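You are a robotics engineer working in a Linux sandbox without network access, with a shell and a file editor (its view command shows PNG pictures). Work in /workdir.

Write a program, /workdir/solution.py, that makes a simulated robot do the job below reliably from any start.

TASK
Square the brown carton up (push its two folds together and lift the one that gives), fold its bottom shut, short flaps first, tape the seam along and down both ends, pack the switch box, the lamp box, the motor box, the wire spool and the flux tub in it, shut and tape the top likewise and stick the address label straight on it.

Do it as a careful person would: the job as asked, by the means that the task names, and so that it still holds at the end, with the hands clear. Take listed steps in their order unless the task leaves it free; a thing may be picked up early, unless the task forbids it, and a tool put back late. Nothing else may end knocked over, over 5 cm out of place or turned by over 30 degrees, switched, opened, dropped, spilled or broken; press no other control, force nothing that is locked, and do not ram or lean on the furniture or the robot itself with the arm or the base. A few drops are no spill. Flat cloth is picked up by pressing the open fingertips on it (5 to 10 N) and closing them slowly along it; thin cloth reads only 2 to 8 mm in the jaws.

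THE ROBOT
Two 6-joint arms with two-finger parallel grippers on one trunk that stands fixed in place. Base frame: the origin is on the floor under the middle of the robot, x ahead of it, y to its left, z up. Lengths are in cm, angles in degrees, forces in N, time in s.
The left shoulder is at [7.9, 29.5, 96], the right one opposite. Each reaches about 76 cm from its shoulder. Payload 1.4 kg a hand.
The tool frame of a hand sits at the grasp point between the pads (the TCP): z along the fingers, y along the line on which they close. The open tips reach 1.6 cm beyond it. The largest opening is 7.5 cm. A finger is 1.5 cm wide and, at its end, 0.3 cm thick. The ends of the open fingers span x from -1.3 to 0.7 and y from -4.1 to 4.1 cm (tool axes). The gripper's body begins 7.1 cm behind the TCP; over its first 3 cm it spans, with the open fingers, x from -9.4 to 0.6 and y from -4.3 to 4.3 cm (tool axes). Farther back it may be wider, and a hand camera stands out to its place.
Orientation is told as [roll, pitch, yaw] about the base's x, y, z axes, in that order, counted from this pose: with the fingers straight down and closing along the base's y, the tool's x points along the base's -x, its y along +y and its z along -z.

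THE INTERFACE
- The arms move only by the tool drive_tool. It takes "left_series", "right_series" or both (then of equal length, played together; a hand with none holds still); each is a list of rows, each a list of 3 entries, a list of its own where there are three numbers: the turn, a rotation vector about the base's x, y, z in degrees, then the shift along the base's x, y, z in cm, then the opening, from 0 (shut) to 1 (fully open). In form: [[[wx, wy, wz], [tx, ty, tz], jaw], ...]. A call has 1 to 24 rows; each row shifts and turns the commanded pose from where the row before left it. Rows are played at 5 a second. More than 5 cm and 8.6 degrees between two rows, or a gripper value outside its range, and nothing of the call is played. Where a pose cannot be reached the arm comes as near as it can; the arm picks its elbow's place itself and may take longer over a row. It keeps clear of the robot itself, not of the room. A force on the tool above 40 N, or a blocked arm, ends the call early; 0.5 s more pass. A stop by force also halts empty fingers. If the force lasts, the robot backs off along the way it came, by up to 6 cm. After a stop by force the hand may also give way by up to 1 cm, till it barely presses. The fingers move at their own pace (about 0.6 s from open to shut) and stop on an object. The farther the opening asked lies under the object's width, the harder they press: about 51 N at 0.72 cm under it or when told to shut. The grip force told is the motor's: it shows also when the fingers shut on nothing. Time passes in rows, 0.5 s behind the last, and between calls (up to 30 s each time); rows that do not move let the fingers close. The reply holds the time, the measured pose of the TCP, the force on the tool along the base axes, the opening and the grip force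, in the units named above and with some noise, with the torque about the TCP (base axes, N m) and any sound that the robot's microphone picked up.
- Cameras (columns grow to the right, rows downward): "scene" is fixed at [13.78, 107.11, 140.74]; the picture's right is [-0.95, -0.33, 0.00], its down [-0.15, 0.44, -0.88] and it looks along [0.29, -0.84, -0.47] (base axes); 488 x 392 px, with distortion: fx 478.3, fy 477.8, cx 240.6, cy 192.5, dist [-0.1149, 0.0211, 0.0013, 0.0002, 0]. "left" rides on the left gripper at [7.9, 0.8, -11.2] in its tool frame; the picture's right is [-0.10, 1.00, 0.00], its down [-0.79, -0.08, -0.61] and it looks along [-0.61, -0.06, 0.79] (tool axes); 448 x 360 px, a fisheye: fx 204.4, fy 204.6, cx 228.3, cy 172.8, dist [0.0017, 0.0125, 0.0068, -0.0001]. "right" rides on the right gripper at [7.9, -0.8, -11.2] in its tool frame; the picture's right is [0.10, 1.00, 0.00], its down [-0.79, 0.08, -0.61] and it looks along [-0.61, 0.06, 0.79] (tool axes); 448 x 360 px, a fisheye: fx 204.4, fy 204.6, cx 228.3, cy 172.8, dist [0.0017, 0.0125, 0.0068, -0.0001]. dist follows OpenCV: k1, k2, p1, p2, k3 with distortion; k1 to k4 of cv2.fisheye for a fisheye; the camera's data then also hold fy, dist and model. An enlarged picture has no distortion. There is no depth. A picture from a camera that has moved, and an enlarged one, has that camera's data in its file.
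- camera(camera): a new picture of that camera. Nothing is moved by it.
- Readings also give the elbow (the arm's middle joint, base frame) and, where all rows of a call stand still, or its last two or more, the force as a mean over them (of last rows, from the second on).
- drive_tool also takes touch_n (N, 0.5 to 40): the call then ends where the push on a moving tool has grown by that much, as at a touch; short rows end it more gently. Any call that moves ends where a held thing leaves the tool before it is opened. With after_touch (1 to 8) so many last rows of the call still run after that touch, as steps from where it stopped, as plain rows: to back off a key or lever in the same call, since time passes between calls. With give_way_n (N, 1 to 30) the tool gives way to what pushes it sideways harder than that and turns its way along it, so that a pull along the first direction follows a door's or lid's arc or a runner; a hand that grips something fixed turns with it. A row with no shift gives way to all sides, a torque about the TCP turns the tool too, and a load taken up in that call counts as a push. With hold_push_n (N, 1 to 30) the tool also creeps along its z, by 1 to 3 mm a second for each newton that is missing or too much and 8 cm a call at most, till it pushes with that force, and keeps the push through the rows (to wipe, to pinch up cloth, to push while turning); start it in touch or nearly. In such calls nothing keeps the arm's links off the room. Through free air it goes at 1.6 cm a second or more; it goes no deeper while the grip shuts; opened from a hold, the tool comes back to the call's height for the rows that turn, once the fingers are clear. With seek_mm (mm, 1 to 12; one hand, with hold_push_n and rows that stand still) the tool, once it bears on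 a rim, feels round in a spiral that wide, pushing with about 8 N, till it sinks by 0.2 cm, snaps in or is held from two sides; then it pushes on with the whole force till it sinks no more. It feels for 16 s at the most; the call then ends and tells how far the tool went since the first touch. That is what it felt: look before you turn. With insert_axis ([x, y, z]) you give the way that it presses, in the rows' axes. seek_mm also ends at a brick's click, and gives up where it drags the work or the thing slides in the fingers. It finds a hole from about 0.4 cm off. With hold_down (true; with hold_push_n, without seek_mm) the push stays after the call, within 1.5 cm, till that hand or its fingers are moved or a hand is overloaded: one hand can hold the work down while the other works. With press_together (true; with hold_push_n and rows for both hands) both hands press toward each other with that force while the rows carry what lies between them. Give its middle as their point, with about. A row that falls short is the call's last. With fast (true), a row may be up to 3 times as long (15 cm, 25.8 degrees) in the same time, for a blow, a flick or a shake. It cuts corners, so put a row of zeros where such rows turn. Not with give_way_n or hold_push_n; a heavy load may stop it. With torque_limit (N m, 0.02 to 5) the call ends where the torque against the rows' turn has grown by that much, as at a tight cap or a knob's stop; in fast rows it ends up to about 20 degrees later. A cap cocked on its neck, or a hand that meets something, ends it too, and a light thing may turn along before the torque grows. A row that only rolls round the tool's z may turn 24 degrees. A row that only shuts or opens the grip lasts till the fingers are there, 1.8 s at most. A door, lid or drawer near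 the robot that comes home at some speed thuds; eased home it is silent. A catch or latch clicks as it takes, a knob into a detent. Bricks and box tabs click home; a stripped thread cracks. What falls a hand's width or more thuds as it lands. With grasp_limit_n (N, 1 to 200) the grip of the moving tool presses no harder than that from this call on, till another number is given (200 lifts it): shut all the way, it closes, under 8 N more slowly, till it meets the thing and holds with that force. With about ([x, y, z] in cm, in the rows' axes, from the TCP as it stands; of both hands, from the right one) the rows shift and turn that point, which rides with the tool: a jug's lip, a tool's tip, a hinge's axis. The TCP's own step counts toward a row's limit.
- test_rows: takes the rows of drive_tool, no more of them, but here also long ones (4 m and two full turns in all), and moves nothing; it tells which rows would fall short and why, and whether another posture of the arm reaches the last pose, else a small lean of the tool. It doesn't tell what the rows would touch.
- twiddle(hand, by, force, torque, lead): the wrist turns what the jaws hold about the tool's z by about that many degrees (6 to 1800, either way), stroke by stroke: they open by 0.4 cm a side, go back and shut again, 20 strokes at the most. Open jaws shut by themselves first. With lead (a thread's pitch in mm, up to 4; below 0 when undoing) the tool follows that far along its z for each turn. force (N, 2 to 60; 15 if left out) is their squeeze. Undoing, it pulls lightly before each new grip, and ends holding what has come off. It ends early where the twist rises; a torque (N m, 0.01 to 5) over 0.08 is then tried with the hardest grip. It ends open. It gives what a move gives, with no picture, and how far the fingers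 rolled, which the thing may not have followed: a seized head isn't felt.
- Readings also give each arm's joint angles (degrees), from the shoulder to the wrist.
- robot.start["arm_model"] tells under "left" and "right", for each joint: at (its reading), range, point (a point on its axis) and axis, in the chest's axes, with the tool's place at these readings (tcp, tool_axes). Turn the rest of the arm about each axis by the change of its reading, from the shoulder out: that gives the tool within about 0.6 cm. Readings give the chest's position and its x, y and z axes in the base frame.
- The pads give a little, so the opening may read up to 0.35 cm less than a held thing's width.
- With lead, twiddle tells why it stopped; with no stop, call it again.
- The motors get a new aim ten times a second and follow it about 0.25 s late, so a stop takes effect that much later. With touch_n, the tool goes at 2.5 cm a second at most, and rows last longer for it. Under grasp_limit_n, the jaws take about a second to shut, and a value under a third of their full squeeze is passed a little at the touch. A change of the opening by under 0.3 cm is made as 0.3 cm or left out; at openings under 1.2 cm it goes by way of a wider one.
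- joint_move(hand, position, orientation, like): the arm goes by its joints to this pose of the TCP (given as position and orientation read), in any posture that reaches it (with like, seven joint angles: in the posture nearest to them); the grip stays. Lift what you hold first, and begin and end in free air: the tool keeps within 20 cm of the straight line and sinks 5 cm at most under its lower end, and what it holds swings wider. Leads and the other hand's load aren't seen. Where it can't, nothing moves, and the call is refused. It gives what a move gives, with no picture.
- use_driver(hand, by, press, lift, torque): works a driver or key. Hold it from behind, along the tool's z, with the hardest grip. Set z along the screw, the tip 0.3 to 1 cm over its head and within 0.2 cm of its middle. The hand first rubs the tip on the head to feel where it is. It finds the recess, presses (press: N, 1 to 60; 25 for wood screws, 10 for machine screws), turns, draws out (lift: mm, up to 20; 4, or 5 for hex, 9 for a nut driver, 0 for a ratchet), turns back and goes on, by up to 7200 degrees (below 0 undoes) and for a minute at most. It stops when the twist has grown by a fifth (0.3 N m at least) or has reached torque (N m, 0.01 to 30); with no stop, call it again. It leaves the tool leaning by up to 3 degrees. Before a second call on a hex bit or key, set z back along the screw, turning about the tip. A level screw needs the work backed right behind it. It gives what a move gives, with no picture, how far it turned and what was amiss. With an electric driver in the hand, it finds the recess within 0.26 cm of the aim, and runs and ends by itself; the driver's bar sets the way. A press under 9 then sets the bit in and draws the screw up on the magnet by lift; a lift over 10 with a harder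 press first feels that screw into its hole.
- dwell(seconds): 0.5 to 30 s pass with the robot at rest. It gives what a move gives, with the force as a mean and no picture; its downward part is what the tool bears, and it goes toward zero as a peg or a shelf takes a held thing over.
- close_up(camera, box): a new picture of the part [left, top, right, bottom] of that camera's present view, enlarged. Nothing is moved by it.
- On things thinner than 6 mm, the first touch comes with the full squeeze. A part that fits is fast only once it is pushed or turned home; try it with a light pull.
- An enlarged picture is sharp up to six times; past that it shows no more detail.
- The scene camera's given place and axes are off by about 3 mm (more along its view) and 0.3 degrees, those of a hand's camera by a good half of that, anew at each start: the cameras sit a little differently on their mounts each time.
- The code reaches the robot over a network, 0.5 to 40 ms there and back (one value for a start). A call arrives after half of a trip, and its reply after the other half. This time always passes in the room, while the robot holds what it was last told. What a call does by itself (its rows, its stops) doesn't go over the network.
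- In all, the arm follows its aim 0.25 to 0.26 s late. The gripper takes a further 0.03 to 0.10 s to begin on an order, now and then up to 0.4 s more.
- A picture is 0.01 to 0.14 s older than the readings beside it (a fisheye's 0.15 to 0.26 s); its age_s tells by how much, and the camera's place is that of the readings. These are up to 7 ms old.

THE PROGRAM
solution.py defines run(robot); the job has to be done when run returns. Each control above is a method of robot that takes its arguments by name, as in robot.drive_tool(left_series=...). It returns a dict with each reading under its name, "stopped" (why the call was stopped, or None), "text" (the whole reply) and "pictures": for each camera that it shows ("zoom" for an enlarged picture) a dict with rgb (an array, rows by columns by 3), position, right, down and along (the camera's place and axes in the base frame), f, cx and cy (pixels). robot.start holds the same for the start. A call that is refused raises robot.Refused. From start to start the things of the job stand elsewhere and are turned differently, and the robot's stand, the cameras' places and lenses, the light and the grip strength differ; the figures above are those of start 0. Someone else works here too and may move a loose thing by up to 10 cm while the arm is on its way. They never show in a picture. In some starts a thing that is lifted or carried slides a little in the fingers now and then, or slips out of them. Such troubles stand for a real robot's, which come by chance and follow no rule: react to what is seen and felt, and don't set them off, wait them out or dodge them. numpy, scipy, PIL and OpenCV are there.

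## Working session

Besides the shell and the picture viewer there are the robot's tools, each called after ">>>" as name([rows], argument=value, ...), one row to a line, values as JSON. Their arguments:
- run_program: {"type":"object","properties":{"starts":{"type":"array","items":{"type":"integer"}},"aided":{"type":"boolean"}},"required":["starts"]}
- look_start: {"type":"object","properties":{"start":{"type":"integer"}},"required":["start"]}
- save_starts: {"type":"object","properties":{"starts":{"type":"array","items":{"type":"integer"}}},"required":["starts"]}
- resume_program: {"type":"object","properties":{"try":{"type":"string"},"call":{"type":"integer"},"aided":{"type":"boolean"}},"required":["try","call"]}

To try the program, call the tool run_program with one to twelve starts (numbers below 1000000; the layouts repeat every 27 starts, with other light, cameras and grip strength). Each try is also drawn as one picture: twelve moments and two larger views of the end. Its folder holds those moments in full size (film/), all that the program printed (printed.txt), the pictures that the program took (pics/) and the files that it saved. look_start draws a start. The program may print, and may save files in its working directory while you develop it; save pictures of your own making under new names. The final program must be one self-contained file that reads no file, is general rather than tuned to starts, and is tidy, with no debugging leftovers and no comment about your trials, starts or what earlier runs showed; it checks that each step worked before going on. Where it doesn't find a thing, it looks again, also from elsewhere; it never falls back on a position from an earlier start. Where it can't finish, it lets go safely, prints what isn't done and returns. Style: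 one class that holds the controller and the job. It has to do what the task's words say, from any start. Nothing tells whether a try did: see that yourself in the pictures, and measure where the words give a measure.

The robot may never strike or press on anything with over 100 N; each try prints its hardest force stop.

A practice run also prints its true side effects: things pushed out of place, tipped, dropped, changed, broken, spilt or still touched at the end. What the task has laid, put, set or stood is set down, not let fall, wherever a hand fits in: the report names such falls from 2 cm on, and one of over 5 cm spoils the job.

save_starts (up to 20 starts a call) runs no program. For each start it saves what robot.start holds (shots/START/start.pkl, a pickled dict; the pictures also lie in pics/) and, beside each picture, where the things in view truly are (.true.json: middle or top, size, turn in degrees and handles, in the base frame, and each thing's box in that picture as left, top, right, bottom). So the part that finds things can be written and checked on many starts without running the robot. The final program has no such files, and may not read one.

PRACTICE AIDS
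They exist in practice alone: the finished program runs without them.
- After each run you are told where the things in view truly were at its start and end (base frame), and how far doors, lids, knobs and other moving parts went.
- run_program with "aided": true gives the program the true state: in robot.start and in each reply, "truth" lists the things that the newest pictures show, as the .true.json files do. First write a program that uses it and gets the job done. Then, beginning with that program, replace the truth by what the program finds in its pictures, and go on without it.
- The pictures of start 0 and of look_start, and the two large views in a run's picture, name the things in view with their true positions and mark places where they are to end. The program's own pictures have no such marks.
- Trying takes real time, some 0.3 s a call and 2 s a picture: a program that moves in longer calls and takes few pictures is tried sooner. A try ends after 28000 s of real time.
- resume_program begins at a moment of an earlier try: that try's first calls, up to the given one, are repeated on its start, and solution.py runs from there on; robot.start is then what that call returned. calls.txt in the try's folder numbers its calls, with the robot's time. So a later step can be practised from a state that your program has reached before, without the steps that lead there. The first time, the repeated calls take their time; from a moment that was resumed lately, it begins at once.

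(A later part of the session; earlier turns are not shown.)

>>> run_program(starts=[27,28,29,30,31,32,33,34,35,36], aided=true)

```text
start 27: the program ran to its end; ended at 1511 s after 725 calls; force stops 0; side effects: none; picture: runs/094_start27/film.png
truly, at the start (base frame, cm): brown carton middle [52.1, 1.3, 74.2], turned -116.0 degrees; switch box middle [52.9, 26.2, 75.6], turned -85.0 degrees; brown carton inside top [47.6, 3.5, 81.8], turned -116.0 degrees; lamp box middle [61.2, 30.3, 75.7], turned 4.0 degrees; motor box middle [61.0, 22.7, 76.1], turned -1.0 degrees; wire spool middle [45.2, 29.8, 75.8], turned 92.0 degrees; flux tub middle [45.8, 21.8, 76.3], turned -88.0 degrees; address label middle [52.0, -51.2, 81.5], turned -97.0 degrees; brown carton back bottom flap middle [37.0, -8.0, 75.1], turned to 0.0 degrees (shut 90.0, open 0.0); brown carton right bottom flap middle [36.0, -10.9, 74.4], turned to -0.0 degrees (shut 90.0, open 0.0); brown carton back wall middle [45.4, -12.2, 75.1], turned to 178.0 degrees (shut 90.0, open 0.0); brown carton front bottom flap middle [43.7, 5.4, 74.2], turned to 0.0 degrees (shut 90.0, open 0.0); brown carton left bottom flap middle [45.4, 8.0, 74.8], turned to 0.0 degrees (shut 90.0, open 0.0); brown carton back top flap middle [53.8, -16.3, 75.1], turned to 0.0 degrees (shut 90.0, open 0.0); brown carton left wall middle [53.4, 4.0, 74.8], turned to 2.0 degrees (shut 90.0, open 0.0); brown carton front top flap middle [60.5, -2.9, 74.2], turned to 0.0 degrees (shut 90.0, open 0.0)
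truly, at the end (base frame, cm): brown carton middle [43.5, -10.9, 87.1], turned -20.0 degrees; switch box middle [52.9, 26.2, 75.6], turned -85.0 degrees; brown carton inside top [46.1, -3.7, 92.1], turned -20.0 degrees; lamp box middle [61.2, 30.3, 75.7], turned 4.0 degrees; motor box middle [61.0, 22.7, 76.1], turned -1.0 degrees; wire spool middle [45.2, 29.8, 75.8], turned 92.0 degrees; flux tub middle [45.8, 21.8, 76.3], turned -88.0 degrees; address label middle [52.0, -51.2, 81.5], turned -97.0 degrees; blue tape gun middle [39.0, -66.3, 76.9], turned 16.0 degrees; label feeder middle [55.8, -51.7, 77.7], turned -97.0 degrees; order tray middle [53.4, 26.2, 74.6], turned -88.0 degrees; brown carton front bottom flap middle [44.8, -7.3, 92.7], turned to 90.2 degrees (shut 90.0, open 0.0); brown carton front top flap middle [43.5, -10.8, 77.8], turned to 0.9 degrees (shut 90.0, open 0.0); brown carton left bottom flap middle [39.9, -1.5, 92.3], turned to 89.9 degrees (shut 90.0, open 0.0); brown carton left wall middle [36.3, -0.1, 87.1], turned to 88.3 degrees (shut 90.0, open 0.0); brown carton back wall middle [49.2, 3.4, 87.1], turned to 91.7 degrees (shut 90.0, open 0.0)
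truly, parts that move: brown carton back bottom flap turns from 90 (shut) to 0 (open) degrees: 0 at the start, -13.3 to 90.3 on the way, 90 at the end; brown carton right bottom flap turns from 90 (shut) to 0 (open) degrees: -0 at the start, -0 to 157.5 on the way, 89.9 at the end; brown carton back wall turns from 90 (shut) to 0 (open) degrees: 178 at the start, 45 to 178 on the way, 91.7 at the end; brown carton front bottom flap turns from 90 (shut) to 0 (open) degrees: 0 at the start, -0.8 to 90.3 on the way, 90.2 at the end; brown carton left bottom flap turns from 90 (shut) to 0 (open) degrees: 0 at the start, 0 to 155 on the way, 89.9 at the end; brown carton back top flap turns from 90 (shut) to 0 (open) degrees: 0 at the start, -4 to 2.1 on the way, -1.8 at the end; brown carton left wall turns from 90 (shut) to 0 (open) degrees: 2 at the start, 2 to 135 on the way, 88.3 at the end; brown carton front top flap turns from 90 (shut) to 0 (open) degrees: 0 at the start, -0.6 to 1.7 on the way, 0.9 at the end
Trouble in taping the bottom: no way is free for the right hand.
Trouble in taping the bottom: the tape does not hold.
Trouble in taping the bottom: no way is free for the right hand.
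Trouble in taping the bottom: no way is free for the right hand.
FAILED 6 RuntimeError('gave up')

start 28: the program ran to its end; ended at 1097 s after 550 calls; force stops 0; side effects: none; picture: runs/094_start28/film.png
truly, at the start (base frame, cm): brown carton middle [52.3, 15.6, 74.2], turned -91.0 degrees; switch box middle [48.5, 40.3, 75.6], turned -82.0 degrees; brown carton inside top [47.3, 15.6, 81.8], turned -91.0 degrees; lamp box middle [56.7, 44.8, 75.7], turned 7.0 degrees; motor box middle [56.8, 37.1, 76.1], turned 2.0 degrees; wire spool middle [40.7, 43.7, 75.8], turned 95.0 degrees; flux tub middle [41.6, 35.7, 76.3], turned -85.0 degrees; address label middle [60.3, -36.1, 81.5], turned -87.0 degrees; brown carton back bottom flap middle [42.8, 0.7, 75.1], turned to 0.0 degrees (shut 90.0, open 0.0); brown carton right bottom flap middle [43.1, -2.3, 74.4], turned to -0.0 degrees (shut 90.0, open 0.0); brown carton front bottom flap middle [42.9, 15.7, 74.2], turned to 0.0 degrees (shut 90.0, open 0.0); brown carton left bottom flap middle [43.3, 18.7, 74.8], turned to 0.0 degrees (shut 90.0, open 0.0); brown carton back wall middle [52.1, 0.6, 75.1], turned to 178.0 degrees (shut 90.0, open 0.0); order tray middle [49.0, 40.3, 74.6], turned -85.0 degrees; brown carton left wall middle [52.3, 18.6, 74.8], turned to 2.0 degrees (shut 90.0, open 0.0); blue tape gun middle [51.7, -18.1, 76.9], turned 11.0 degrees
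truly, at the end (base frame, cm): brown carton middle [43.0, -9.9, 87.1], turned -18.0 degrees; switch box middle [48.5, 40.3, 75.6], turned -82.0 degrees; brown carton inside top [45.4, -2.6, 92.1], turned -18.0 degrees; lamp box middle [56.7, 44.8, 75.7], turned 7.0 degrees; motor box middle [56.8, 37.1, 76.1], turned 2.0 degrees; wire spool middle [40.7, 43.7, 75.8], turned 95.0 degrees; flux tub middle [41.6, 35.7, 76.3], turned -85.0 degrees; address label middle [60.3, -36.1, 81.5], turned -87.0 degrees; blue tape gun middle [47.2, -46.6, 76.9], turned -106.0 degrees; order tray middle [49.0, 40.3, 74.6], turned -85.0 degrees; brown carton front bottom flap middle [44.2, -6.3, 92.7], turned to 90.3 degrees (shut 90.0, open 0.0); label feeder middle [64.1, -35.9, 77.7], turned -87.0 degrees; brown carton front top flap middle [43.0, -9.8, 77.8], turned to 1.5 degrees (shut 90.0, open 0.0); brown carton back wall middle [48.0, 4.6, 87.1], turned to 90.9 degrees (shut 90.0, open 0.0); brown carton left wall middle [35.3, 0.7, 87.1], turned to 89.1 degrees (shut 90.0, open 0.0); brown carton left bottom flap middle [38.9, -0.6, 92.3], turned to 90.0 degrees (shut 90.0, open 0.0)
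truly, parts that move: brown carton back bottom flap turns from 90 (shut) to 0 (open) degrees: 0 at the start, -15.2 to 90.4 on the way, 90 at the end; brown carton right bottom flap turns from 90 (shut) to 0 (open) degrees: -0 at the start, -0 to 159.9 on the way, 91.4 at the end; brown carton front bottom flap turns from 90 (shut) to 0 (open) degrees: 0 at the start, -1.9 to 90.4 on the way, 90.3 at the end; brown carton left bottom flap turns from 90 (shut) to 0 (open) degrees: 0 at the start, 0 to 151.1 on the way, 90 at the end; brown carton back wall turns from 90 (shut) to 0 (open) degrees: 178 at the start, 45 to 178 on the way, 90.9 at the end; brown carton left wall turns from 90 (shut) to 0 (open) degrees: 2 at the start, 2 to 135 on the way, 89.1 at the end; brown carton left top flap turns from 90 (shut) to 0 (open) degrees: 0 at the start, 0 to 0.5 on the way, 0.3 at the end; brown carton front top flap turns from 90 (shut) to 0 (open) degrees: 0 at the start, 0 to 1.5 on the way, 1.5 at the end
Trouble in taping the bottom: the tape does not hold.
Trouble in taping the bottom: no way is free for the right hand.
Trouble in taping the bottom: no way is free for the right hand.
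Trouble in taping the bottom: no way is free for the right hand.
FAILED 6 RuntimeError('gave up')

start 29: the program ran to its end; ended at 549 s after 246 calls; force stops 0; side effects: none; picture: runs/094_start29/film.png
truly, at the start (base frame, cm): brown carton middle [46.4, 21.2, 74.2], turned -77.0 degrees; switch box middle [41.8, 46.7, 75.6], turned 110.0 degrees; brown carton inside top [41.6, 20.1, 81.8], turned -77.0 degrees; lamp box middle [34.8, 40.6, 75.7], turned -161.0 degrees; motor box middle [33.0, 48.0, 76.1], turned -166.0 degrees; wire spool middle [50.1, 45.1, 75.8], turned -73.0 degrees; flux tub middle [47.6, 52.7, 76.3], turned 107.0 degrees; address label middle [49.0, -30.8, 81.5], turned -85.0 degrees; brown carton back bottom flap middle [40.6, 4.5, 75.1], turned to 0.0 degrees (shut 90.0, open 0.0); brown carton left bottom flap middle [37.0, 22.1, 74.8], turned to 0.0 degrees (shut 90.0, open 0.0); brown carton front bottom flap middle [37.3, 19.1, 74.2], turned to 0.0 degrees (shut 90.0, open 0.0); brown carton left wall middle [45.8, 24.1, 74.8], turned to 2.0 degrees (shut 90.0, open 0.0); order tray middle [41.3, 46.6, 74.6], turned 107.0 degrees; brown carton back wall middle [49.7, 6.6, 75.1], turned to 178.0 degrees (shut 90.0, open 0.0); brown carton left top flap middle [54.5, 26.1, 74.8], turned to 0.0 degrees (shut 90.0, open 0.0); blue tape gun middle [47.9, -14.2, 76.9], turned 0.0 degrees
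truly, at the end (base frame, cm): brown carton middle [49.2, -10.6, 87.1], turned -25.0 degrees; switch box middle [41.8, 46.7, 75.6], turned 110.0 degrees; brown carton inside top [52.5, -3.7, 92.1], turned -25.0 degrees; lamp box middle [34.8, 40.6, 75.7], turned -161.0 degrees; motor box middle [33.0, 48.0, 76.1], turned -166.0 degrees; wire spool middle [50.1, 45.1, 75.8], turned -73.0 degrees; flux tub middle [47.6, 52.7, 76.3], turned 107.0 degrees; address label middle [49.0, -30.8, 81.5], turned -85.0 degrees; blue tape gun middle [31.2, -38.8, 76.9], turned -83.0 degrees; order tray middle [41.3, 46.6, 74.6], turned 107.0 degrees; label feeder middle [52.7, -30.4, 77.7], turned -85.0 degrees; brown carton front bottom flap middle [49.2, -10.6, 96.5], turned to -0.9 degrees (shut 90.0, open 0.0); brown carton front top flap middle [49.2, -10.6, 77.8], turned to -0.1 degrees (shut 90.0, open 0.0); brown carton left bottom flap middle [43.2, 0.8, 96.1], turned to 9.3 degrees (shut 90.0, open 0.0); brown carton left wall middle [42.6, 1.1, 87.1], turned to 92.4 degrees (shut 90.0, open 0.0)
truly, parts that move: brown carton back bottom flap turns from 90 (shut) to 0 (open) degrees: 0 at the start, -14.2 to 1.1 on the way, -0.6 at the end; brown carton left bottom flap turns from 90 (shut) to 0 (open) degrees: 0 at the start, 0 to 23.6 on the way, 9.3 at the end; brown carton front bottom flap turns from 90 (shut) to 0 (open) degrees: 0 at the start, -1.4 to 5.6 on the way, -0.9 at the end; brown carton left wall turns from 90 (shut) to 0 (open) degrees: 2 at the start, 2 to 135 on the way, 92.4 at the end; brown carton back wall turns from 90 (shut) to 0 (open) degrees: 178 at the start, 45 to 178 on the way, 87.6 at the end; brown carton left top flap turns from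 90 (shut) to 0 (open) degrees: 0 at the start, 0 to 0 on the way, 0 at the end; brown carton back top flap turns from 90 (shut) to 0 (open) degrees: 0 at the start, 0 to 1.2 on the way, 0.6 at the end; brown carton front top flap turns from 90 (shut) to 0 (open) degrees: 0 at the start, -0.2 to 1.5 on the way, -0.1 at the end
Trouble in folding the short flaps of the bottom: no way is free for the right hand.
Trouble in folding the short flaps of the bottom: no way is free for the right hand.
Trouble in folding the short flaps of the bottom: no way is free for the right hand.
Trouble in folding the short flaps of the bottom: no way is free for the right hand.
FAILED 4 RuntimeError('gave up')

start 30: the program ran to its end; ended at 959 s after 467 calls; force stops 0; side effects: none; picture: runs/094_start30/film.png
truly, at the start (base frame, cm): brown carton middle [50.7, 14.8, 74.2], turned -77.0 degrees; switch box middle [49.1, 40.6, 75.6], turned -85.0 degrees; brown carton inside top [45.9, 13.7, 81.8], turned -77.0 degrees; lamp box middle [57.4, 44.7, 75.7], turned 4.0 degrees; motor box middle [57.2, 37.1, 76.1], turned -1.0 degrees; wire spool middle [41.4, 44.4, 75.8], turned 92.0 degrees; flux tub middle [41.9, 36.4, 76.3], turned -88.0 degrees; address label middle [48.9, -37.3, 81.5], turned -108.0 degrees; brown carton back bottom flap middle [44.9, -1.9, 75.1], turned to 0.0 degrees (shut 90.0, open 0.0); brown carton front bottom flap middle [41.6, 12.7, 74.2], turned to 0.0 degrees (shut 90.0, open 0.0); brown carton left bottom flap middle [41.3, 15.7, 74.8], turned to 0.0 degrees (shut 90.0, open 0.0); brown carton back wall middle [54.0, 0.2, 75.1], turned to 178.0 degrees (shut 90.0, open 0.0); brown carton left wall middle [50.0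, 17.7, 74.8], turned to 2.0 degrees (shut 90.0, open 0.0); blue tape gun middle [48.5, -19.4, 76.9], turned 13.0 degrees; order tray middle [49.6, 40.6, 74.6], turned -88.0 degrees; brown carton back top flap middle [63.2, 2.2, 75.1], turned to 0.0 degrees (shut 90.0, open 0.0)
truly, at the end (base frame, cm): brown carton middle [42.5, -7.5, 87.1], turned -18.0 degrees; switch box middle [49.1, 40.6, 75.6], turned -85.0 degrees; brown carton inside top [44.9, -0.2, 92.1], turned -18.0 degrees; lamp box middle [57.4, 44.7, 75.7], turned 4.0 degrees; motor box middle [57.2, 37.1, 76.1], turned -1.0 degrees; wire spool middle [41.4, 44.4, 75.8], turned 92.0 degrees; flux tub middle [41.9, 36.4, 76.3], turned -88.0 degrees; address label middle [48.9, -37.3, 81.5], turned -108.0 degrees; blue tape gun middle [35.3, -43.5, 76.9], turned -83.0 degrees; order tray middle [49.6, 40.6, 74.6], turned -88.0 degrees; label feeder middle [52.6, -38.5, 77.7], turned -108.0 degrees; brown carton left wall middle [35.1, 3.0, 87.1], turned to 87.4 degrees (shut 90.0, open 0.0); brown carton back wall middle [47.9, 6.9, 87.1], turned to 92.6 degrees (shut 90.0, open 0.0); brown carton left bottom flap middle [38.7, 1.7, 92.3], turned to 90.0 degrees (shut 90.0, open 0.0); brown carton front bottom flap middle [43.7, -3.9, 92.7], turned to 90.3 degrees (shut 90.0, open 0.0); brown carton back bottom flap middle [46.7, 3.3, 92.7], turned to 89.8 degrees (shut 90.0, open 0.0)
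truly, parts that move: brown carton back bottom flap turns from 90 (shut) to 0 (open) degrees: 0 at the start, -14.7 to 90.4 on the way, 89.8 at the end; brown carton front bottom flap turns from 90 (shut) to 0 (open) degrees: 0 at the start, 0 to 90.4 on the way, 90.3 at the end; brown carton left bottom flap turns from 90 (shut) to 0 (open) degrees: 0 at the start, 0 to 154.1 on the way, 90 at the end; brown carton back wall turns from 90 (shut) to 0 (open) degrees: 178 at the start, 45 to 178 on the way, 92.6 at the end; brown carton left wall turns from 90 (shut) to 0 (open) degrees: 2 at the start, 2 to 135 on the way, 87.4 at the end; brown carton back top flap turns from 90 (shut) to 0 (open) degrees: 0 at the start, -3.4 to 1.4 on the way, -1.8 at the end; brown carton left top flap turns from 90 (shut) to 0 (open) degrees: 0 at the start, 0 to 0 on the way, 0 at the end; brown carton front top flap turns from 90 (shut) to 0 (open) degrees: 0 at the start, -1 to 2 on the way, 1.2 at the end
Trouble in taping the bottom: the tape does not hold.
Trouble in taping the bottom: no way is free for the right hand.
Trouble in taping the bottom: no way is free for the right hand.
Trouble in taping the bottom: no way is free for the right hand.
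FAILED 6 RuntimeError('gave up')

start 31: the program ran to its end; ended at 1181 s after 587 calls; force stops 0; side effects: none; picture: runs/094_start31/film.png
truly, at the start (base frame, cm): brown carton middle [43.4, 7.3, 74.2], turned -98.0 degrees; switch box middle [41.4, 31.9, 75.6], turned -86.0 degrees; brown carton inside top [38.5, 8.0, 81.8], turned -98.0 degrees; lamp box middle [49.9, 35.8, 75.7], turned 3.0 degrees; motor box middle [49.4, 28.2, 76.1], turned -2.0 degrees; wire spool middle [33.9, 35.8, 75.8], turned 91.0 degrees; flux tub middle [34.1, 27.8, 76.3], turned -89.0 degrees; address label middle [46.7, -44.9, 81.5], turned -87.0 degrees; brown carton back bottom flap middle [31.9, -6.1, 75.1], turned to 0.0 degrees (shut 90.0, open 0.0); brown carton back wall middle [41.2, -7.5, 75.1], turned to 178.0 degrees (shut 90.0, open 0.0); brown carton front bottom flap middle [34.1, 8.7, 74.2], turned to 0.0 degrees (shut 90.0, open 0.0); brown carton left bottom flap middle [35.0, 11.6, 74.8], turned to 0.0 degrees (shut 90.0, open 0.0); brown carton left wall middle [43.9, 10.3, 74.8], turned to 2.0 degrees (shut 90.0, open 0.0); order tray middle [41.9, 31.9, 74.6], turned -89.0 degrees; brown carton back top flap middle [50.5, -8.9, 75.1], turned to 0.0 degrees (shut 90.0, open 0.0); brown carton front top flap middle [52.7, 5.9, 74.2], turned to 0.0 degrees (shut 90.0, open 0.0)
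truly, at the end (base frame, cm): brown carton middle [44.1, -9.2, 87.1], turned -20.0 degrees; switch box middle [41.4, 31.9, 75.6], turned -86.0 degrees; brown carton inside top [46.7, -2.0, 92.1], turned -20.0 degrees; lamp box middle [49.9, 35.8, 75.7], turned 3.0 degrees; motor box middle [49.4, 28.2, 76.1], turned -2.0 degrees; wire spool middle [33.9, 35.8, 75.8], turned 91.0 degrees; flux tub middle [34.1, 27.8, 76.3], turned -89.0 degrees; address label middle [46.7, -44.9, 81.5], turned -87.0 degrees; blue tape gun middle [33.1, -48.1, 76.9], turned -97.0 degrees; order tray middle [41.9, 31.9, 74.6], turned -89.0 degrees; label feeder middle [50.5, -44.7, 77.7], turned -87.0 degrees; orange t-shirt middle [58.9, 54.7, 77.1], its own corners (two of the hem, then the upper outer ends) [[62.1, 55.8, 74.9], [59.5, 56.5, 74.1], [53.1, 63.3, 74.1], [61.6, 44.7, 74.2]], the middle of its top edge [54.5, 53.0, 74.2], 21% lying open; brown carton front bottom flap middle [45.4, -5.7, 92.7], turned to 90.3 degrees (shut 90.0, open 0.0); brown carton left wall middle [36.8, 1.5, 87.1], turned to 88.3 degrees (shut 90.0, open 0.0); brown carton front top flap middle [44.1, -9.2, 77.8], turned to 0.9 degrees (shut 90.0, open 0.0); brown carton left bottom flap middle [40.4, 0.1, 92.3], turned to 90.0 degrees (shut 90.0, open 0.0)
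truly, parts that move: brown carton back bottom flap turns from 90 (shut) to 0 (open) degrees: 0 at the start, -14.4 to 90.5 on the way, 89.7 at the end; brown carton back wall turns from 90 (shut) to 0 (open) degrees: 178 at the start, 45 to 178 on the way, 91.7 at the end; brown carton front bottom flap turns from 90 (shut) to 0 (open) degrees: 0 at the start, -2.2 to 90.4 on the way, 90.3 at the end; brown carton left bottom flap turns from 90 (shut) to 0 (open) degrees: 0 at the start, 0 to 155.3 on the way, 90 at the end; brown carton left wall turns from 90 (shut) to 0 (open) degrees: 2 at the start, 2 to 135 on the way, 88.3 at the end; brown carton back top flap turns from 90 (shut) to 0 (open) degrees: 0 at the start, -3.7 to 1 on the way, -1.8 at the end; brown carton front top flap turns from 90 (shut) to 0 (open) degrees: 0 at the start, -0.8 to 1.8 on the way, 0.9 at the end; brown carton left top flap turns from 90 (shut) to 0 (open) degrees: 0 at the start, 0 to 0 on the way, 0 at the end
Trouble in taping the bottom: the tape does not hold.
Trouble in taping the bottom: no way is free for the right hand.
Trouble in taping the bottom: no way is free for the right hand.
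Trouble in taping the bottom: no way is free for the right hand.
FAILED 6 RuntimeError('gave up')

start 32: the program ran to its end; ended at 1204 s after 602 calls; force stops 0; side effects: none; picture: runs/094_start32/film.png
truly, at the start (base frame, cm): brown carton middle [40.9, 3.3, 74.2], turned 8.0 degrees; switch box middle [43.6, 30.4, 75.6], turned -84.0 degrees; brown carton inside top [41.5, -1.6, 81.8], turned 8.0 degrees; lamp box middle [51.9, 34.6, 75.7], turned 5.0 degrees; motor box middle [51.7, 27.0, 76.1], turned 0.0 degrees; wire spool middle [35.9, 34.1, 75.8], turned 93.0 degrees; flux tub middle [36.4, 26.1, 76.3], turned -87.0 degrees; address label middle [49.5, -48.6, 81.5], turned -75.0 degrees; brown carton left bottom flap middle [39.1, -6.0, 74.8], turned to 0.0 degrees (shut 90.0, open 0.0); brown carton front bottom flap middle [42.1, -5.9, 74.2], turned to 0.0 degrees (shut 90.0, open 0.0); brown carton left wall middle [37.9, 2.9, 74.8], turned to 2.0 degrees (shut 90.0, open 0.0); brown carton left top flap middle [36.7, 11.9, 74.8], turned to 0.0 degrees (shut 90.0, open 0.0); brown carton front top flap middle [39.6, 12.6, 74.2], turned to 0.0 degrees (shut 90.0, open 0.0); brown carton back bottom flap middle [57.0, -3.9, 75.1], turned to 0.0 degrees (shut 90.0, open 0.0); blue tape gun middle [47.6, -32.1, 76.9], turned 0.0 degrees; brown carton back wall middle [55.7, 5.4, 75.1], turned to 178.0 degrees (shut 90.0, open 0.0)
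truly, at the end (base frame, cm): brown carton middle [45.5, -5.9, 87.1], turned -23.0 degrees; switch box middle [43.6, 30.4, 75.6], turned -84.0 degrees; brown carton inside top [48.5, 1.2, 92.1], turned -23.0 degrees; lamp box middle [51.9, 34.6, 75.7], turned 5.0 degrees; motor box middle [51.7, 27.0, 76.1], turned 0.0 degrees; wire spool middle [35.9, 34.1, 75.8], turned 93.0 degrees; flux tub middle [36.4, 26.1, 76.3], turned -87.0 degrees; address label middle [49.5, -48.6, 81.5], turned -75.0 degrees; blue tape gun middle [32.0, -34.4, 76.9], turned -67.0 degrees; order tray middle [44.1, 30.5, 74.6], turned -87.0 degrees; label feeder middle [53.1, -47.6, 77.7], turned -75.0 degrees; brown carton left wall middle [39.0, 5.2, 87.1], turned to 87.4 degrees (shut 90.0, open 0.0); orange t-shirt middle [58.9, 54.7, 77.1], its own corners (two of the hem, then the upper outer ends) [[62.1, 55.8, 74.9], [59.5, 56.5, 74.1], [53.1, 63.3, 74.1], [61.6, 44.7, 74.2]], the middle of its top edge [54.5, 53.0, 74.2], 21% lying open; brown carton left bottom flap middle [42.4, 3.6, 92.3], turned to 90.0 degrees (shut 90.0, open 0.0); brown carton back wall middle [52.1, 8.0, 87.1], turned to 92.6 degrees (shut 90.0, open 0.0); brown carton back bottom flap middle [50.6, 4.5, 92.7], turned to 89.9 degrees (shut 90.0, open 0.0)
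truly, parts that move: brown carton left bottom flap turns from 90 (shut) to 0 (open) degrees: 0 at the start, 0 to 154.5 on the way, 90 at the end; brown carton front bottom flap turns from 90 (shut) to 0 (open) degrees: 0 at the start, -0.3 to 90.4 on the way, 90.3 at the end; brown carton left wall turns from 90 (shut) to 0 (open) degrees: 2 at the start, 2 to 135 on the way, 87.4 at the end; brown carton left top flap turns from 90 (shut) to 0 (open) degrees: 0 at the start, 0 to 0.4 on the way, 0.2 at the end; brown carton front top flap turns from 90 (shut) to 0 (open) degrees: 0 at the start, -1.6 to 3.1 on the way, 1.8 at the end; brown carton back bottom flap turns from 90 (shut) to 0 (open) degrees: 0 at the start, -14.2 to 90.4 on the way, 89.9 at the end; brown carton back wall turns from 90 (shut) to 0 (open) degrees: 178 at the start, 45 to 178 on the way, 92.6 at the end; brown carton back top flap turns from 90 (shut) to 0 (open) degrees: 0 at the start, -2.2 to 2.8 on the way, -1.1 at the end
Trouble in taping the bottom: the tape does not hold.
Trouble in taping the bottom: no way is free for the right hand.
Trouble in taping the bottom: no way is free for the right hand.
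Trouble in taping the bottom: no way is free for the right hand.
FAILED 6 RuntimeError('gave up')

start 33: the program ran to its end; ended at 752 s after 346 calls; force stops 0; side effects: none; picture: runs/094_start33/film.png
truly, at the start (base frame, cm): brown carton middle [50.3, 11.3, 74.2], turned -59.0 degrees; switch box middle [48.7, 37.1, 75.6], turned -95.0 degrees; brown carton inside top [46.0, 8.8, 81.8], turned -59.0 degrees; lamp box middle [57.7, 39.6, 75.7], turned -6.0 degrees; motor box middle [56.0, 32.1, 76.1], turned -11.0 degrees; wire spool middle [41.9, 42.1, 75.8], turned 82.0 degrees; flux tub middle [40.9, 34.2, 76.3], turned -98.0 degrees; address label middle [47.1, -41.5, 81.5], turned -119.0 degrees; brown carton left bottom flap middle [41.0, 9.4, 74.8], turned to 0.0 degrees (shut 90.0, open 0.0); brown carton front bottom flap middle [42.2, 6.6, 74.2], turned to 0.0 degrees (shut 90.0, open 0.0); brown carton back bottom flap middle [49.8, -6.4, 75.1], turned to 0.0 degrees (shut 90.0, open 0.0); brown carton left wall middle [48.8, 13.9, 74.8], turned to 2.0 degrees (shut 90.0, open 0.0); brown carton back wall middle [57.9, -1.6, 75.1], turned to 178.0 degrees (shut 90.0, open 0.0); blue tape gun middle [52.1, -26.4, 76.9], turned 1.0 degrees; brown carton left top flap middle [56.5, 18.5, 74.8], turned to 0.0 degrees (shut 90.0, open 0.0); brown carton front top flap middle [58.4, 16.1, 74.2], turned to 0.0 degrees (shut 90.0, open 0.0)
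truly, at the end (base frame, cm): brown carton middle [41.4, -5.4, 87.1], turned -17.0 degrees; switch box middle [48.7, 37.1, 75.6], turned -95.0 degrees; brown carton inside top [43.6, 2.0, 92.1], turned -17.0 degrees; lamp box middle [57.7, 39.6, 75.7], turned -6.0 degrees; motor box middle [56.0, 32.1, 76.1], turned -11.0 degrees; wire spool middle [41.9, 42.1, 75.8], turned 82.0 degrees; flux tub middle [40.9, 34.2, 76.3], turned -98.0 degrees; address label middle [47.1, -41.5, 81.5], turned -119.0 degrees; blue tape gun middle [33.3, -56.8, 76.9], turned 15.0 degrees; label feeder middle [50.4, -43.4, 77.7], turned -119.0 degrees; order tray middle [49.2, 37.0, 74.6], turned -98.0 degrees; brown carton back wall middle [46.2, 9.2, 87.1], turned to 91.2 degrees (shut 90.0, open 0.0); brown carton left wall middle [33.6, 5.0, 87.1], turned to 88.8 degrees (shut 90.0, open 0.0); brown carton back bottom flap middle [45.3, 6.4, 95.1], turned to 51.1 degrees (shut 90.0, open 0.0); brown carton left bottom flap middle [37.2, 3.8, 92.3], turned to 90.2 degrees (shut 90.0, open 0.0); brown carton front bottom flap middle [42.3, -2.6, 95.1], turned to 50.8 degrees (shut 90.0, open 0.0)
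truly, parts that move: brown carton left bottom flap turns from 90 (shut) to 0 (open) degrees: 0 at the start, 0 to 158.5 on the way, 90.2 at the end; brown carton front bottom flap turns from 90 (shut) to 0 (open) degrees: 0 at the start, -2.9 to 90.3 on the way, 50.8 at the end; brown carton back bottom flap turns from 90 (shut) to 0 (open) degrees: 0 at the start, -15.1 to 90.3 on the way, 51.1 at the end; brown carton left wall turns from 90 (shut) to 0 (open) degrees: 2 at the start, 2 to 135 on the way, 88.8 at the end; brown carton back wall turns from 90 (shut) to 0 (open) degrees: 178 at the start, 45 to 178 on the way, 91.2 at the end; brown carton left top flap turns from 90 (shut) to 0 (open) degrees: 0 at the start, 0 to 0.5 on the way, 0.4 at the end; brown carton front top flap turns from 90 (shut) to 0 (open) degrees: 0 at the start, -0.2 to 1.5 on the way, -0.2 at the end; brown carton back top flap turns from 90 (shut) to 0 (open) degrees: 0 at the start, -0.3 to 3.7 on the way, 1.9 at the end
Trouble in squaring the carton: the carton does not open.
Trouble in taping the bottom: no way is free for the right hand.
Trouble in taping the bottom: no way is free for the right hand.
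Trouble in taping the bottom: no way is free for the right hand.
Trouble in taping the bottom: no way is free for the right hand.
FAILED 6 RuntimeError('gave up')

start 34: the program ran to its end; ended at 1282 s after 633 calls; force stops 0; side effects: none; picture: runs/094_start34/film.png
truly, at the start (base frame, cm): brown carton middle [39.2, 3.6, 74.2], turned -106.0 degrees; switch box middle [38.2, 25.8, 75.6], turned -87.0 degrees; brown carton inside top [34.4, 5.0, 81.8], turned -106.0 degrees; lamp box middle [46.7, 29.6, 75.7], turned 2.0 degrees; motor box middle [46.2, 22.0, 76.1], turned -3.0 degrees; wire spool middle [30.7, 29.9, 75.8], turned 90.0 degrees; flux tub middle [30.9, 21.9, 76.3], turned -90.0 degrees; address label middle [48.1, -51.5, 81.5], turned -92.0 degrees; brown carton back bottom flap middle [25.9, -8.1, 75.1], turned to 0.0 degrees (shut 90.0, open 0.0); brown carton back wall middle [34.9, -10.8, 75.1], turned to 178.0 degrees (shut 90.0, open 0.0); order tray middle [38.7, 25.8, 74.6], turned -90.0 degrees; brown carton front bottom flap middle [30.2, 6.2, 74.2], turned to 0.0 degrees (shut 90.0, open 0.0); brown carton left bottom flap middle [31.4, 9.0, 74.8], turned to 0.0 degrees (shut 90.0, open 0.0); brown carton left wall middle [40.0, 6.5, 74.8], turned to 2.0 degrees (shut 90.0, open 0.0); brown carton back top flap middle [43.9, -13.4, 75.1], turned to 0.0 degrees (shut 90.0, open 0.0); brown carton front top flap middle [48.2, 0.9, 74.2], turned to 0.0 degrees (shut 90.0, open 0.0)
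truly, at the end (base frame, cm): brown carton middle [43.0, -12.7, 87.1], turned -17.0 degrees; switch box middle [38.2, 25.8, 75.6], turned -87.0 degrees; brown carton inside top [45.3, -5.4, 92.1], turned -17.0 degrees; lamp box middle [46.7, 29.6, 75.7], turned 2.0 degrees; motor box middle [46.2, 22.0, 76.1], turned -3.0 degrees; wire spool middle [30.7, 29.9, 75.8], turned 90.0 degrees; flux tub middle [30.9, 21.9, 76.3], turned -90.0 degrees; address label middle [48.1, -51.5, 81.5], turned -92.0 degrees; blue tape gun middle [35.8, -52.4, 76.9], turned -96.0 degrees; order tray middle [38.7, 25.8, 74.6], turned -90.0 degrees; label feeder middle [51.9, -51.7, 77.7], turned -92.0 degrees; orange t-shirt middle [53.9, 49.7, 77.1], its own corners (two of the hem, then the upper outer ends) [[57.1, 50.8, 74.9], [54.5, 51.5, 74.1], [48.1, 58.3, 74.1], [56.6, 39.7, 74.2]], the middle of its top edge [49.5, 48.0, 74.2], 21% lying open; brown carton front bottom flap middle [44.1, -9.1, 92.7], turned to 90.3 degrees (shut 90.0, open 0.0); brown carton front top flap middle [43.0, -12.7, 77.8], turned to 1.4 degrees (shut 90.0, open 0.0); brown carton left bottom flap middle [39.0, -3.6, 92.3], turned to 90.0 degrees (shut 90.0, open 0.0); brown carton left wall middle [35.4, -2.3, 87.1], turned to 87.5 degrees (shut 90.0, open 0.0)
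truly, parts that move: brown carton back bottom flap turns from 90 (shut) to 0 (open) degrees: 0 at the start, -16.2 to 90.4 on the way, 89.7 at the end; brown carton back wall turns from 90 (shut) to 0 (open) degrees: 178 at the start, 45 to 178 on the way, 92.5 at the end; brown carton front bottom flap turns from 90 (shut) to 0 (open) degrees: 0 at the start, -1.8 to 90.4 on the way, 90.3 at the end; brown carton left bottom flap turns from 90 (shut) to 0 (open) degrees: 0 at the start, 0 to 154.9 on the way, 90 at the end; brown carton left wall turns from 90 (shut) to 0 (open) degrees: 2 at the start, 2 to 135 on the way, 87.5 at the end; brown carton back top flap turns from 90 (shut) to 0 (open) degrees: 0 at the start, -4.2 to 1.6 on the way, -1.5 at the end; brown carton front top flap turns from 90 (shut) to 0 (open) degrees: 0 at the start, 0 to 2.7 on the way, 1.4 at the end; brown carton left top flap turns from 90 (shut) to 0 (open) degrees: 0 at the start, 0 to 0 on the way, 0 at the end
Trouble in taping the bottom: the tape does not hold.
Trouble in taping the bottom: no way is free for the right hand.
Trouble in taping the bottom: no way is free for the right hand.
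Trouble in taping the bottom: no way is free for the right hand.
FAILED 6 RuntimeError('gave up')

start 35: the program ran to its end; ended at 1396 s after 690 calls; force stops 0; side effects: none; picture: runs/094_start35/film.png
truly, at the start (base frame, cm): brown carton middle [40.2, 18.9, 74.2], turned -78.0 degrees; switch box middle [39.0, 41.3, 75.6], turned -87.0 degrees; brown carton inside top [35.4, 17.9, 81.8], turned -78.0 degrees; lamp box middle [47.5, 45.1, 75.7], turned 2.0 degrees; motor box middle [47.0, 37.5, 76.1], turned -3.0 degrees; wire spool middle [31.5, 45.3, 75.8], turned 90.0 degrees; flux tub middle [31.8, 37.3, 76.3], turned -90.0 degrees; address label middle [40.6, -37.5, 81.5], turned -69.0 degrees; brown carton back bottom flap middle [34.1, 2.3, 75.1], turned to 0.0 degrees (shut 90.0, open 0.0); brown carton front bottom flap middle [31.0, 17.0, 74.2], turned to 0.0 degrees (shut 90.0, open 0.0); brown carton back wall middle [43.3, 4.2, 75.1], turned to 178.0 degrees (shut 90.0, open 0.0); brown carton left bottom flap middle [30.8, 20.0, 74.8], turned to 0.0 degrees (shut 90.0, open 0.0); blue tape gun middle [38.0, -14.3, 76.9], turned -4.0 degrees; brown carton left wall middle [39.6, 21.9, 74.8], turned to 2.0 degrees (shut 90.0, open 0.0); brown carton back top flap middle [52.5, 6.2, 75.1], turned to 0.0 degrees (shut 90.0, open 0.0); brown carton left top flap middle [48.4, 23.7, 74.8], turned to 0.0 degrees (shut 90.0, open 0.0)
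truly, at the end (base frame, cm): brown carton middle [41.9, -9.9, 87.1], turned -23.0 degrees; switch box middle [39.0, 41.3, 75.6], turned -87.0 degrees; brown carton inside top [44.8, -2.9, 92.1], turned -23.0 degrees; lamp box middle [47.5, 45.1, 75.7], turned 2.0 degrees; motor box middle [47.0, 37.5, 76.1], turned -3.0 degrees; wire spool middle [31.5, 45.3, 75.8], turned 90.0 degrees; flux tub middle [31.8, 37.3, 76.3], turned -90.0 degrees; address label middle [40.6, -37.5, 81.5], turned -69.0 degrees; order tray middle [39.5, 41.3, 74.6], turned -90.0 degrees; blue tape gun middle [28.0, -41.8, 76.9], turned -89.0 degrees; label feeder middle [44.2, -36.2, 77.7], turned -69.0 degrees; brown carton front bottom flap middle [43.3, -6.4, 92.7], turned to 90.3 degrees (shut 90.0, open 0.0); orange t-shirt middle [53.9, 64.7, 77.1], its own corners (two of the hem, then the upper outer ends) [[57.1, 65.8, 74.9], [54.5, 66.5, 74.1], [48.1, 73.3, 74.1], [56.6, 54.7, 74.2]], the middle of its top edge [49.5, 63.0, 74.2], 21% lying open; brown carton front top flap middle [41.9, -9.9, 77.8], turned to 1.3 degrees (shut 90.0, open 0.0); brown carton left wall middle [35.1, 1.2, 87.1], turned to 88.5 degrees (shut 90.0, open 0.0); brown carton left bottom flap middle [38.6, -0.4, 92.3], turned to 90.1 degrees (shut 90.0, open 0.0)
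truly, parts that move: brown carton back bottom flap turns from 90 (shut) to 0 (open) degrees: 0 at the start, -14.3 to 90.5 on the way, 90 at the end; brown carton front bottom flap turns from 90 (shut) to 0 (open) degrees: 0 at the start, 0 to 90.5 on the way, 90.3 at the end; brown carton back wall turns from 90 (shut) to 0 (open) degrees: 178 at the start, 45 to 178 on the way, 91.5 at the end; brown carton left bottom flap turns from 90 (shut) to 0 (open) degrees: 0 at the start, 0 to 158.4 on the way, 90.1 at the end; brown carton left wall turns from 90 (shut) to 0 (open) degrees: 2 at the start, 2 to 135 on the way, 88.5 at the end; brown carton back top flap turns from 90 (shut) to 0 (open) degrees: 0 at the start, -5.6 to 2.1 on the way, -1.3 at the end; brown carton left top flap turns from 90 (shut) to 0 (open) degrees: 0 at the start, 0 to 0 on the way, 0 at the end; brown carton front top flap turns from 90 (shut) to 0 (open) degrees: 0 at the start, 0 to 1.7 on the way, 1.3 at the end
Trouble in taping the bottom: the tape does not hold.
Trouble in taping the bottom: an arm was stopped: stopped in row 24 (right hand): the arm was blocked; the commanded pose is now the measured one.
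Trouble in taping the bottom: an arm was stopped: stopped in row 24 (right hand): the arm was blocked; the commanded pose is now the measured one.
Trouble in taping the bottom: an arm was stopped: stopped in row 4 (right hand): the arm was blocked; the commanded pose is now the measured one.
FAILED 6 RuntimeError('gave up')

start 36: the program did not end by itself; ended at 80 s after 60 calls; force stops 0; side effects: none; picture: runs/094_start36/film.png
truly, at the start (base frame, cm): brown carton middle [52.2, 11.1, 74.2], turned -93.0 degrees; switch box middle [54.5, 35.5, 75.6], turned -87.0 degrees; brown carton inside top [47.2, 11.3, 81.8], turned -93.0 degrees; lamp box middle [63.0, 39.3, 75.7], turned 2.0 degrees; motor box middle [62.5, 31.7, 76.1], turned -3.0 degrees; wire spool middle [47.0, 39.5, 75.8], turned 90.0 degrees; flux tub middle [47.2, 31.5, 76.3], turned -90.0 degrees; address label middle [54.4, -43.1, 81.5], turned -57.0 degrees; brown carton back bottom flap middle [42.1, -3.4, 75.1], turned to 0.0 degrees (shut 90.0, open 0.0); brown carton right bottom flap middle [42.3, -6.5, 74.4], turned to -0.0 degrees (shut 90.0, open 0.0); brown carton front bottom flap middle [42.8, 11.5, 74.2], turned to 0.0 degrees (shut 90.0, open 0.0); brown carton left bottom flap middle [43.4, 14.5, 74.8], turned to 0.0 degrees (shut 90.0, open 0.0); brown carton back wall middle [51.4, -3.9, 75.1], turned to 178.0 degrees (shut 90.0, open 0.0); brown carton left wall middle [52.3, 14.1, 74.8], turned to 2.0 degrees (shut 90.0, open 0.0); brown carton back top flap middle [60.8, -4.4, 75.1], turned to 0.0 degrees (shut 90.0, open 0.0); blue tape gun middle [54.9, -21.8, 76.9], turned -3.0 degrees
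truly, at the end (base frame, cm): brown carton middle [52.2, 11.1, 74.2], turned -93.0 degrees; switch box middle [54.5, 35.5, 75.6], turned -87.0 degrees; brown carton inside top [47.2, 11.3, 81.8], turned -93.0 degrees; lamp box middle [63.0, 39.3, 75.7], turned 2.0 degrees; motor box middle [62.5, 31.7, 76.1], turned -3.0 degrees; wire spool middle [47.0, 39.5, 75.8], turned 90.0 degrees; flux tub middle [47.2, 31.5, 76.3], turned -90.0 degrees; address label middle [54.4, -43.1, 81.5], turned -57.0 degrees; label feeder middle [57.6, -41.0, 77.7], turned -57.0 degrees; blue tape gun middle [54.9, -21.8, 76.9], turned -3.0 degrees; order tray middle [55.0, 35.5, 74.6], turned -90.0 degrees
truly, parts that move: brown carton back bottom flap turns from 90 (shut) to 0 (open) degrees: 0 at the start, 0 to 0 on the way, 0 at the end; brown carton right bottom flap turns from 90 (shut) to 0 (open) degrees: -0 at the start, -0 to -0 on the way, -0 at the end; brown carton front bottom flap turns from 90 (shut) to 0 (open) degrees: 0 at the start, 0 to 0 on the way, 0 at the end; brown carton left bottom flap turns from 90 (shut) to 0 (open) degrees: 0 at the start, 0 to 0 on the way, 0 at the end; brown carton back wall turns from 90 (shut) to 0 (open) degrees: 178 at the start, 178 to 178 on the way, 178 at the end; brown carton left wall turns from 90 (shut) to 0 (open) degrees: 2 at the start, 2 to 2 on the way, 2 at the end; brown carton back top flap turns from 90 (shut) to 0 (open) degrees: 0 at the start, 0 to 0 on the way, 0 at the end; brown carton left top flap turns from 90 (shut) to 0 (open) degrees: 0 at the start, 0 to 0 on the way, 0 at the end
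```

```bash
cd /workdir; tail -3 runs/094_start36/printed.txt; cat runs/094_start36/log.txt; dmesg 2>/dev/null | tail -2; grep -v "^ \|^$" runs/094_start28/log.txt | cut -c1-170 | head -62
```

```text
#0 t0 == 0 finding the things real 0 cpu 0
#0 t0 == 0 finding the things real 0 cpu 0
#60 t81   dbg label 1.04 [0.78 0.72] [ 0.09 -0.01 -1.47 -0.23]
#60 t81   spots [ 45.5   0.  -90. ] [ 43.   0. -35.] [  47.1  -46.5 -105. ] edge 27.6
#60 t81 == 1 clearing the gun away real 303 cpu 41
#62 t114   found tape gun [ 51.8 -17.8  11.4] off [ 0.2  0.3 -0.2] 0.4 1.23
#70 t128   seat clear_gun_away turn 1.1 [-7.2 -1.7 -0.1] true axis [-0.3  0.   0.2]
#73 t136   seat clear_gun_away turn -1.9 [-7.1 -1.7  0.1] true axis [-0.2 -0.2  0.7]
#76 t141 == 2 squaring the carton real 377 cpu 43
#79 t148   found flat carton [ 52.    8.1 -90.2] off [-0.  -0.1  0.1] 0.8 1.16
#91 t177   found flat carton [ 45.6   0.  -93.9] off [-0.1 -0.2  0.1] 0.1 1.12
#117 t238   carton [ 41   9 -94  -2   0   0   0   0]  off [ 0.1  0.1 -0.4 -0.3] [0 0 0 0] sc 0.86 ev 220/222
#117 t238 == 3 standing it bottom up real 524 cpu 51
#123 t257   beyond reach left attempt/stand_up/raise_carton -1 [ 36.  49.  20.  89.  97. -13.]
#132 t275   carton [ 42   1 -35   5   0   0   0  -1]  off [ 0.3  0.3  1.1 -0.3] [0 0 0 1] sc 0.62 ev 152/152
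#132 t275 == 4 folding the short flaps of the bottom real 580 cpu 56
#152 t317   carton [ 43   1 -33  -6   0   0   0  -1]  off [ 0.2  0.  -0.3 -1.9] [0 0 0 1] sc 0.67 ev 176/179
#174 t363   carton [ 44   0 -33  -1   0   0  -1  -1]  off [ 0.2  0.1 -0.2 -0.1] [0 0 1 1] sc 0.71 ev 187/187
#201 t416   carton [ 42   0 -32  -1  87  92  -2  -1]  off [0.2 0.2 0.8 2.9] [-1 -2  2  1] sc 0.79 ev 245/246
#201 t416 == 5 folding the long flaps of the bottom real 797 cpu 71
#220 t458   carton [ 43   0 -23   1  87  92  51  51]  off [ 0.4 -0.   0.9  1.4] [-2 -1  0  0] sc 0.98 ev 250/250
#220 t458 == 6 taping the bottom real 856 cpu 75
#222 t464   found tape gun [  46.5  -46.4 -105.3] off [ 0.3  0.1 -0.2] -0.3 1.26
#229 t474   seat run_tape turn 0.6 [-4.3 -1.8 -0.6] true axis [-0.1 -0.2  0. ]
#232 t482   seat tape turn -0.3 [-4.4 -1.8 -0.6] true axis [ 0.1 -0.6  0.6]
#244 t501   roll (9.2, 2, -20) [9.5 0.5 2.4] box [-0.4  0.  -0.8] gun off [-0.6 -0.6 -1.1]
#245 t501   seat tape turn -0.4 [-4.4 -1.8 -0.6] true axis [ 1.2 -0.2  0.6]
#250 t508   roll (0.5, 1.3, -20) [2.3 0.2 1.2] box [-0.4  0.  -0.8] gun off [-0.2 -0.3  0.2]
#255 t520   seat tape turn -0.4 [-4.4 -1.8 -0.5] true axis [-0.1 -0.2  0.4]
#265 t540   roll (-12.1, -5.6, 52) [-11.2   0.1  -4.8] box [ 0.  -0.8  1. ] gun off [-0.5 -0.1 -0.5]
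#266 t541   roll (-12.1, -5.6, 44) [-11.2  -0.1  -5. ] box [ 0.  -0.8  1. ] gun off [-0.6 -0.1 -0.5]
#267 t542   ! play attempt/tape/run_tape/roll None heard: snap
#267 t542   roll (-12.1, -5.6, 36) [-11.2   0.   -5. ] box [ 0.2 -0.9  1. ] gun off [-0.6 -0.2 -0.4]
#269 t545   roll (-16.5, -5.6, 36) [-16.5  -0.1  -5.6] box [ 0.2 -0.9  1.1] gun off [-0.2 -0.2 -0.5]
#275 t561   seat run_tape turn -0.8 [-4.3 -1.7 -0.4] true axis [-0.2 -0.1  0.2]
#282 t574   carton [ 44  -1 -21   1  90  92  90  90]  off [0.2 0.  0.2 1.2] [  0  -2 -19  -3] sc 0.85 ev 202/202
#282 t574   dbg tape [0.05 1.   0.17]
#284 t581   found tape gun [  47.   -46.6 -105.4] off [ 0.2  0.1 -0.1] 0.6 1.28
#291 t591   seat run_tape turn 0.3 [-4.4 -1.8 -0.4] true axis [-0.1 -0.1  0.1]
#294 t598   seat tape turn -0.5 [-4.5 -1.8 -0.4] true axis [1.1 0.6 0.1]
#306 t618   roll (9.2, 2, -20) [9.8 0.7 3.6] box [-0.2  0.2 -0.5] gun off [-1.4 -1.1 -2.6]
#307 t618   seat tape turn 0.1 [-4.3 -1.8 -0.4] true axis [ 3.  -0.6  1.1]
#312 t624   roll (0.5, 1.3, -20) [2.3 0.  1.4] box [-0.2  0.2 -0.5] gun off [-0.2 -0.4  0. ]
#317 t638   seat tape turn -0.3 [-4.4 -1.7 -0.4] true axis [-0.1 -0.2  0.3]
#327 t657   roll (-12.1, -5.6, 52) [-11.3   0.2  -4.7] box [ 0.  -0.5  0.7] gun off [-0.5 -0.  -0.5]
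#328 t658   roll (-12.1, -5.6, 44) [-11.3  -0.2  -4.8] box [ 0.  -0.6  0.8] gun off [-0.5 -0.1 -0.5]
#329 t660   ! play attempt/tape/run_tape/roll None heard: snap
#329 t660   roll (-12.1, -5.6, 36) [-11.5   0.   -4.8] box [ 0.  -0.6  0.8] gun off [-0.6 -0.1 -0.4]
#331 t663   roll (-16.5, -5.6, 36) [-16.7  -0.   -5.3] box [ 0.  -0.6  0.8] gun off [-0.1 -0.2 -0.4]
#337 t678   seat run_tape turn 0.1 [-4.3 -1.7 -0.4] true axis [-0.1 -0.1  0.2]
#344 t691   carton [ 44  -1 -20   1  90  92  90  90]  off [0.2 0.  0.2 1.2] [  0  -1 -19  -4] sc 0.87 ev 211/211
#344 t691   dbg tape [0.05 1.   0.17]
#346 t699   found tape gun [  46.8  -46.5 -105.3] off [ 0.1  0.  -0.1] 0.7 1.26
#353 t708   seat run_tape turn -0.6 [-4.4 -1.8 -0.2] true axis [-0.2 -0.1  0.2]
#356 t717   seat tape turn -0.2 [-4.4 -1.9 -0.2] true axis [-0.6  0.4  0.1]
#368 t736   roll (9.2, 2, -20) [10.   0.6  4. ] box [-0.1  0.2 -0.2] gun off [-1.4 -1.1 -3. ]
#369 t736   seat tape turn -0.1 [-4.4 -1.8 -0.2] true axis [ 3.3 -0.5  1.2]
#374 t743   roll (0.5, 1.3, -20) [ 2.1 -0.1  1.3] box [-0.1  0.1  0. ] gun off [-0.2 -0.4  0.1]
#379 t756   seat tape turn 0.5 [-4.5 -1.8 -0.3] true axis [-0.1 -0.2  0.4]
#389 t776   ! play attempt/tape/run_tape/roll None heard: snap, rip
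#389 t776   roll (-12.1, -5.6, 52) [-10.9   0.1  -4.6] box [ 0.5 -0.6  1.6] gun off [-0.6 -0.2 -0.5]
#390 t777   roll (-12.1, -5.6, 44) [-10.9  -0.   -5. ] box [ 0.5 -0.6  1.7] gun off [-0.5 -0.1 -0.5]
#391 t779   ! play attempt/tape/run_tape/roll None heard: snap
```

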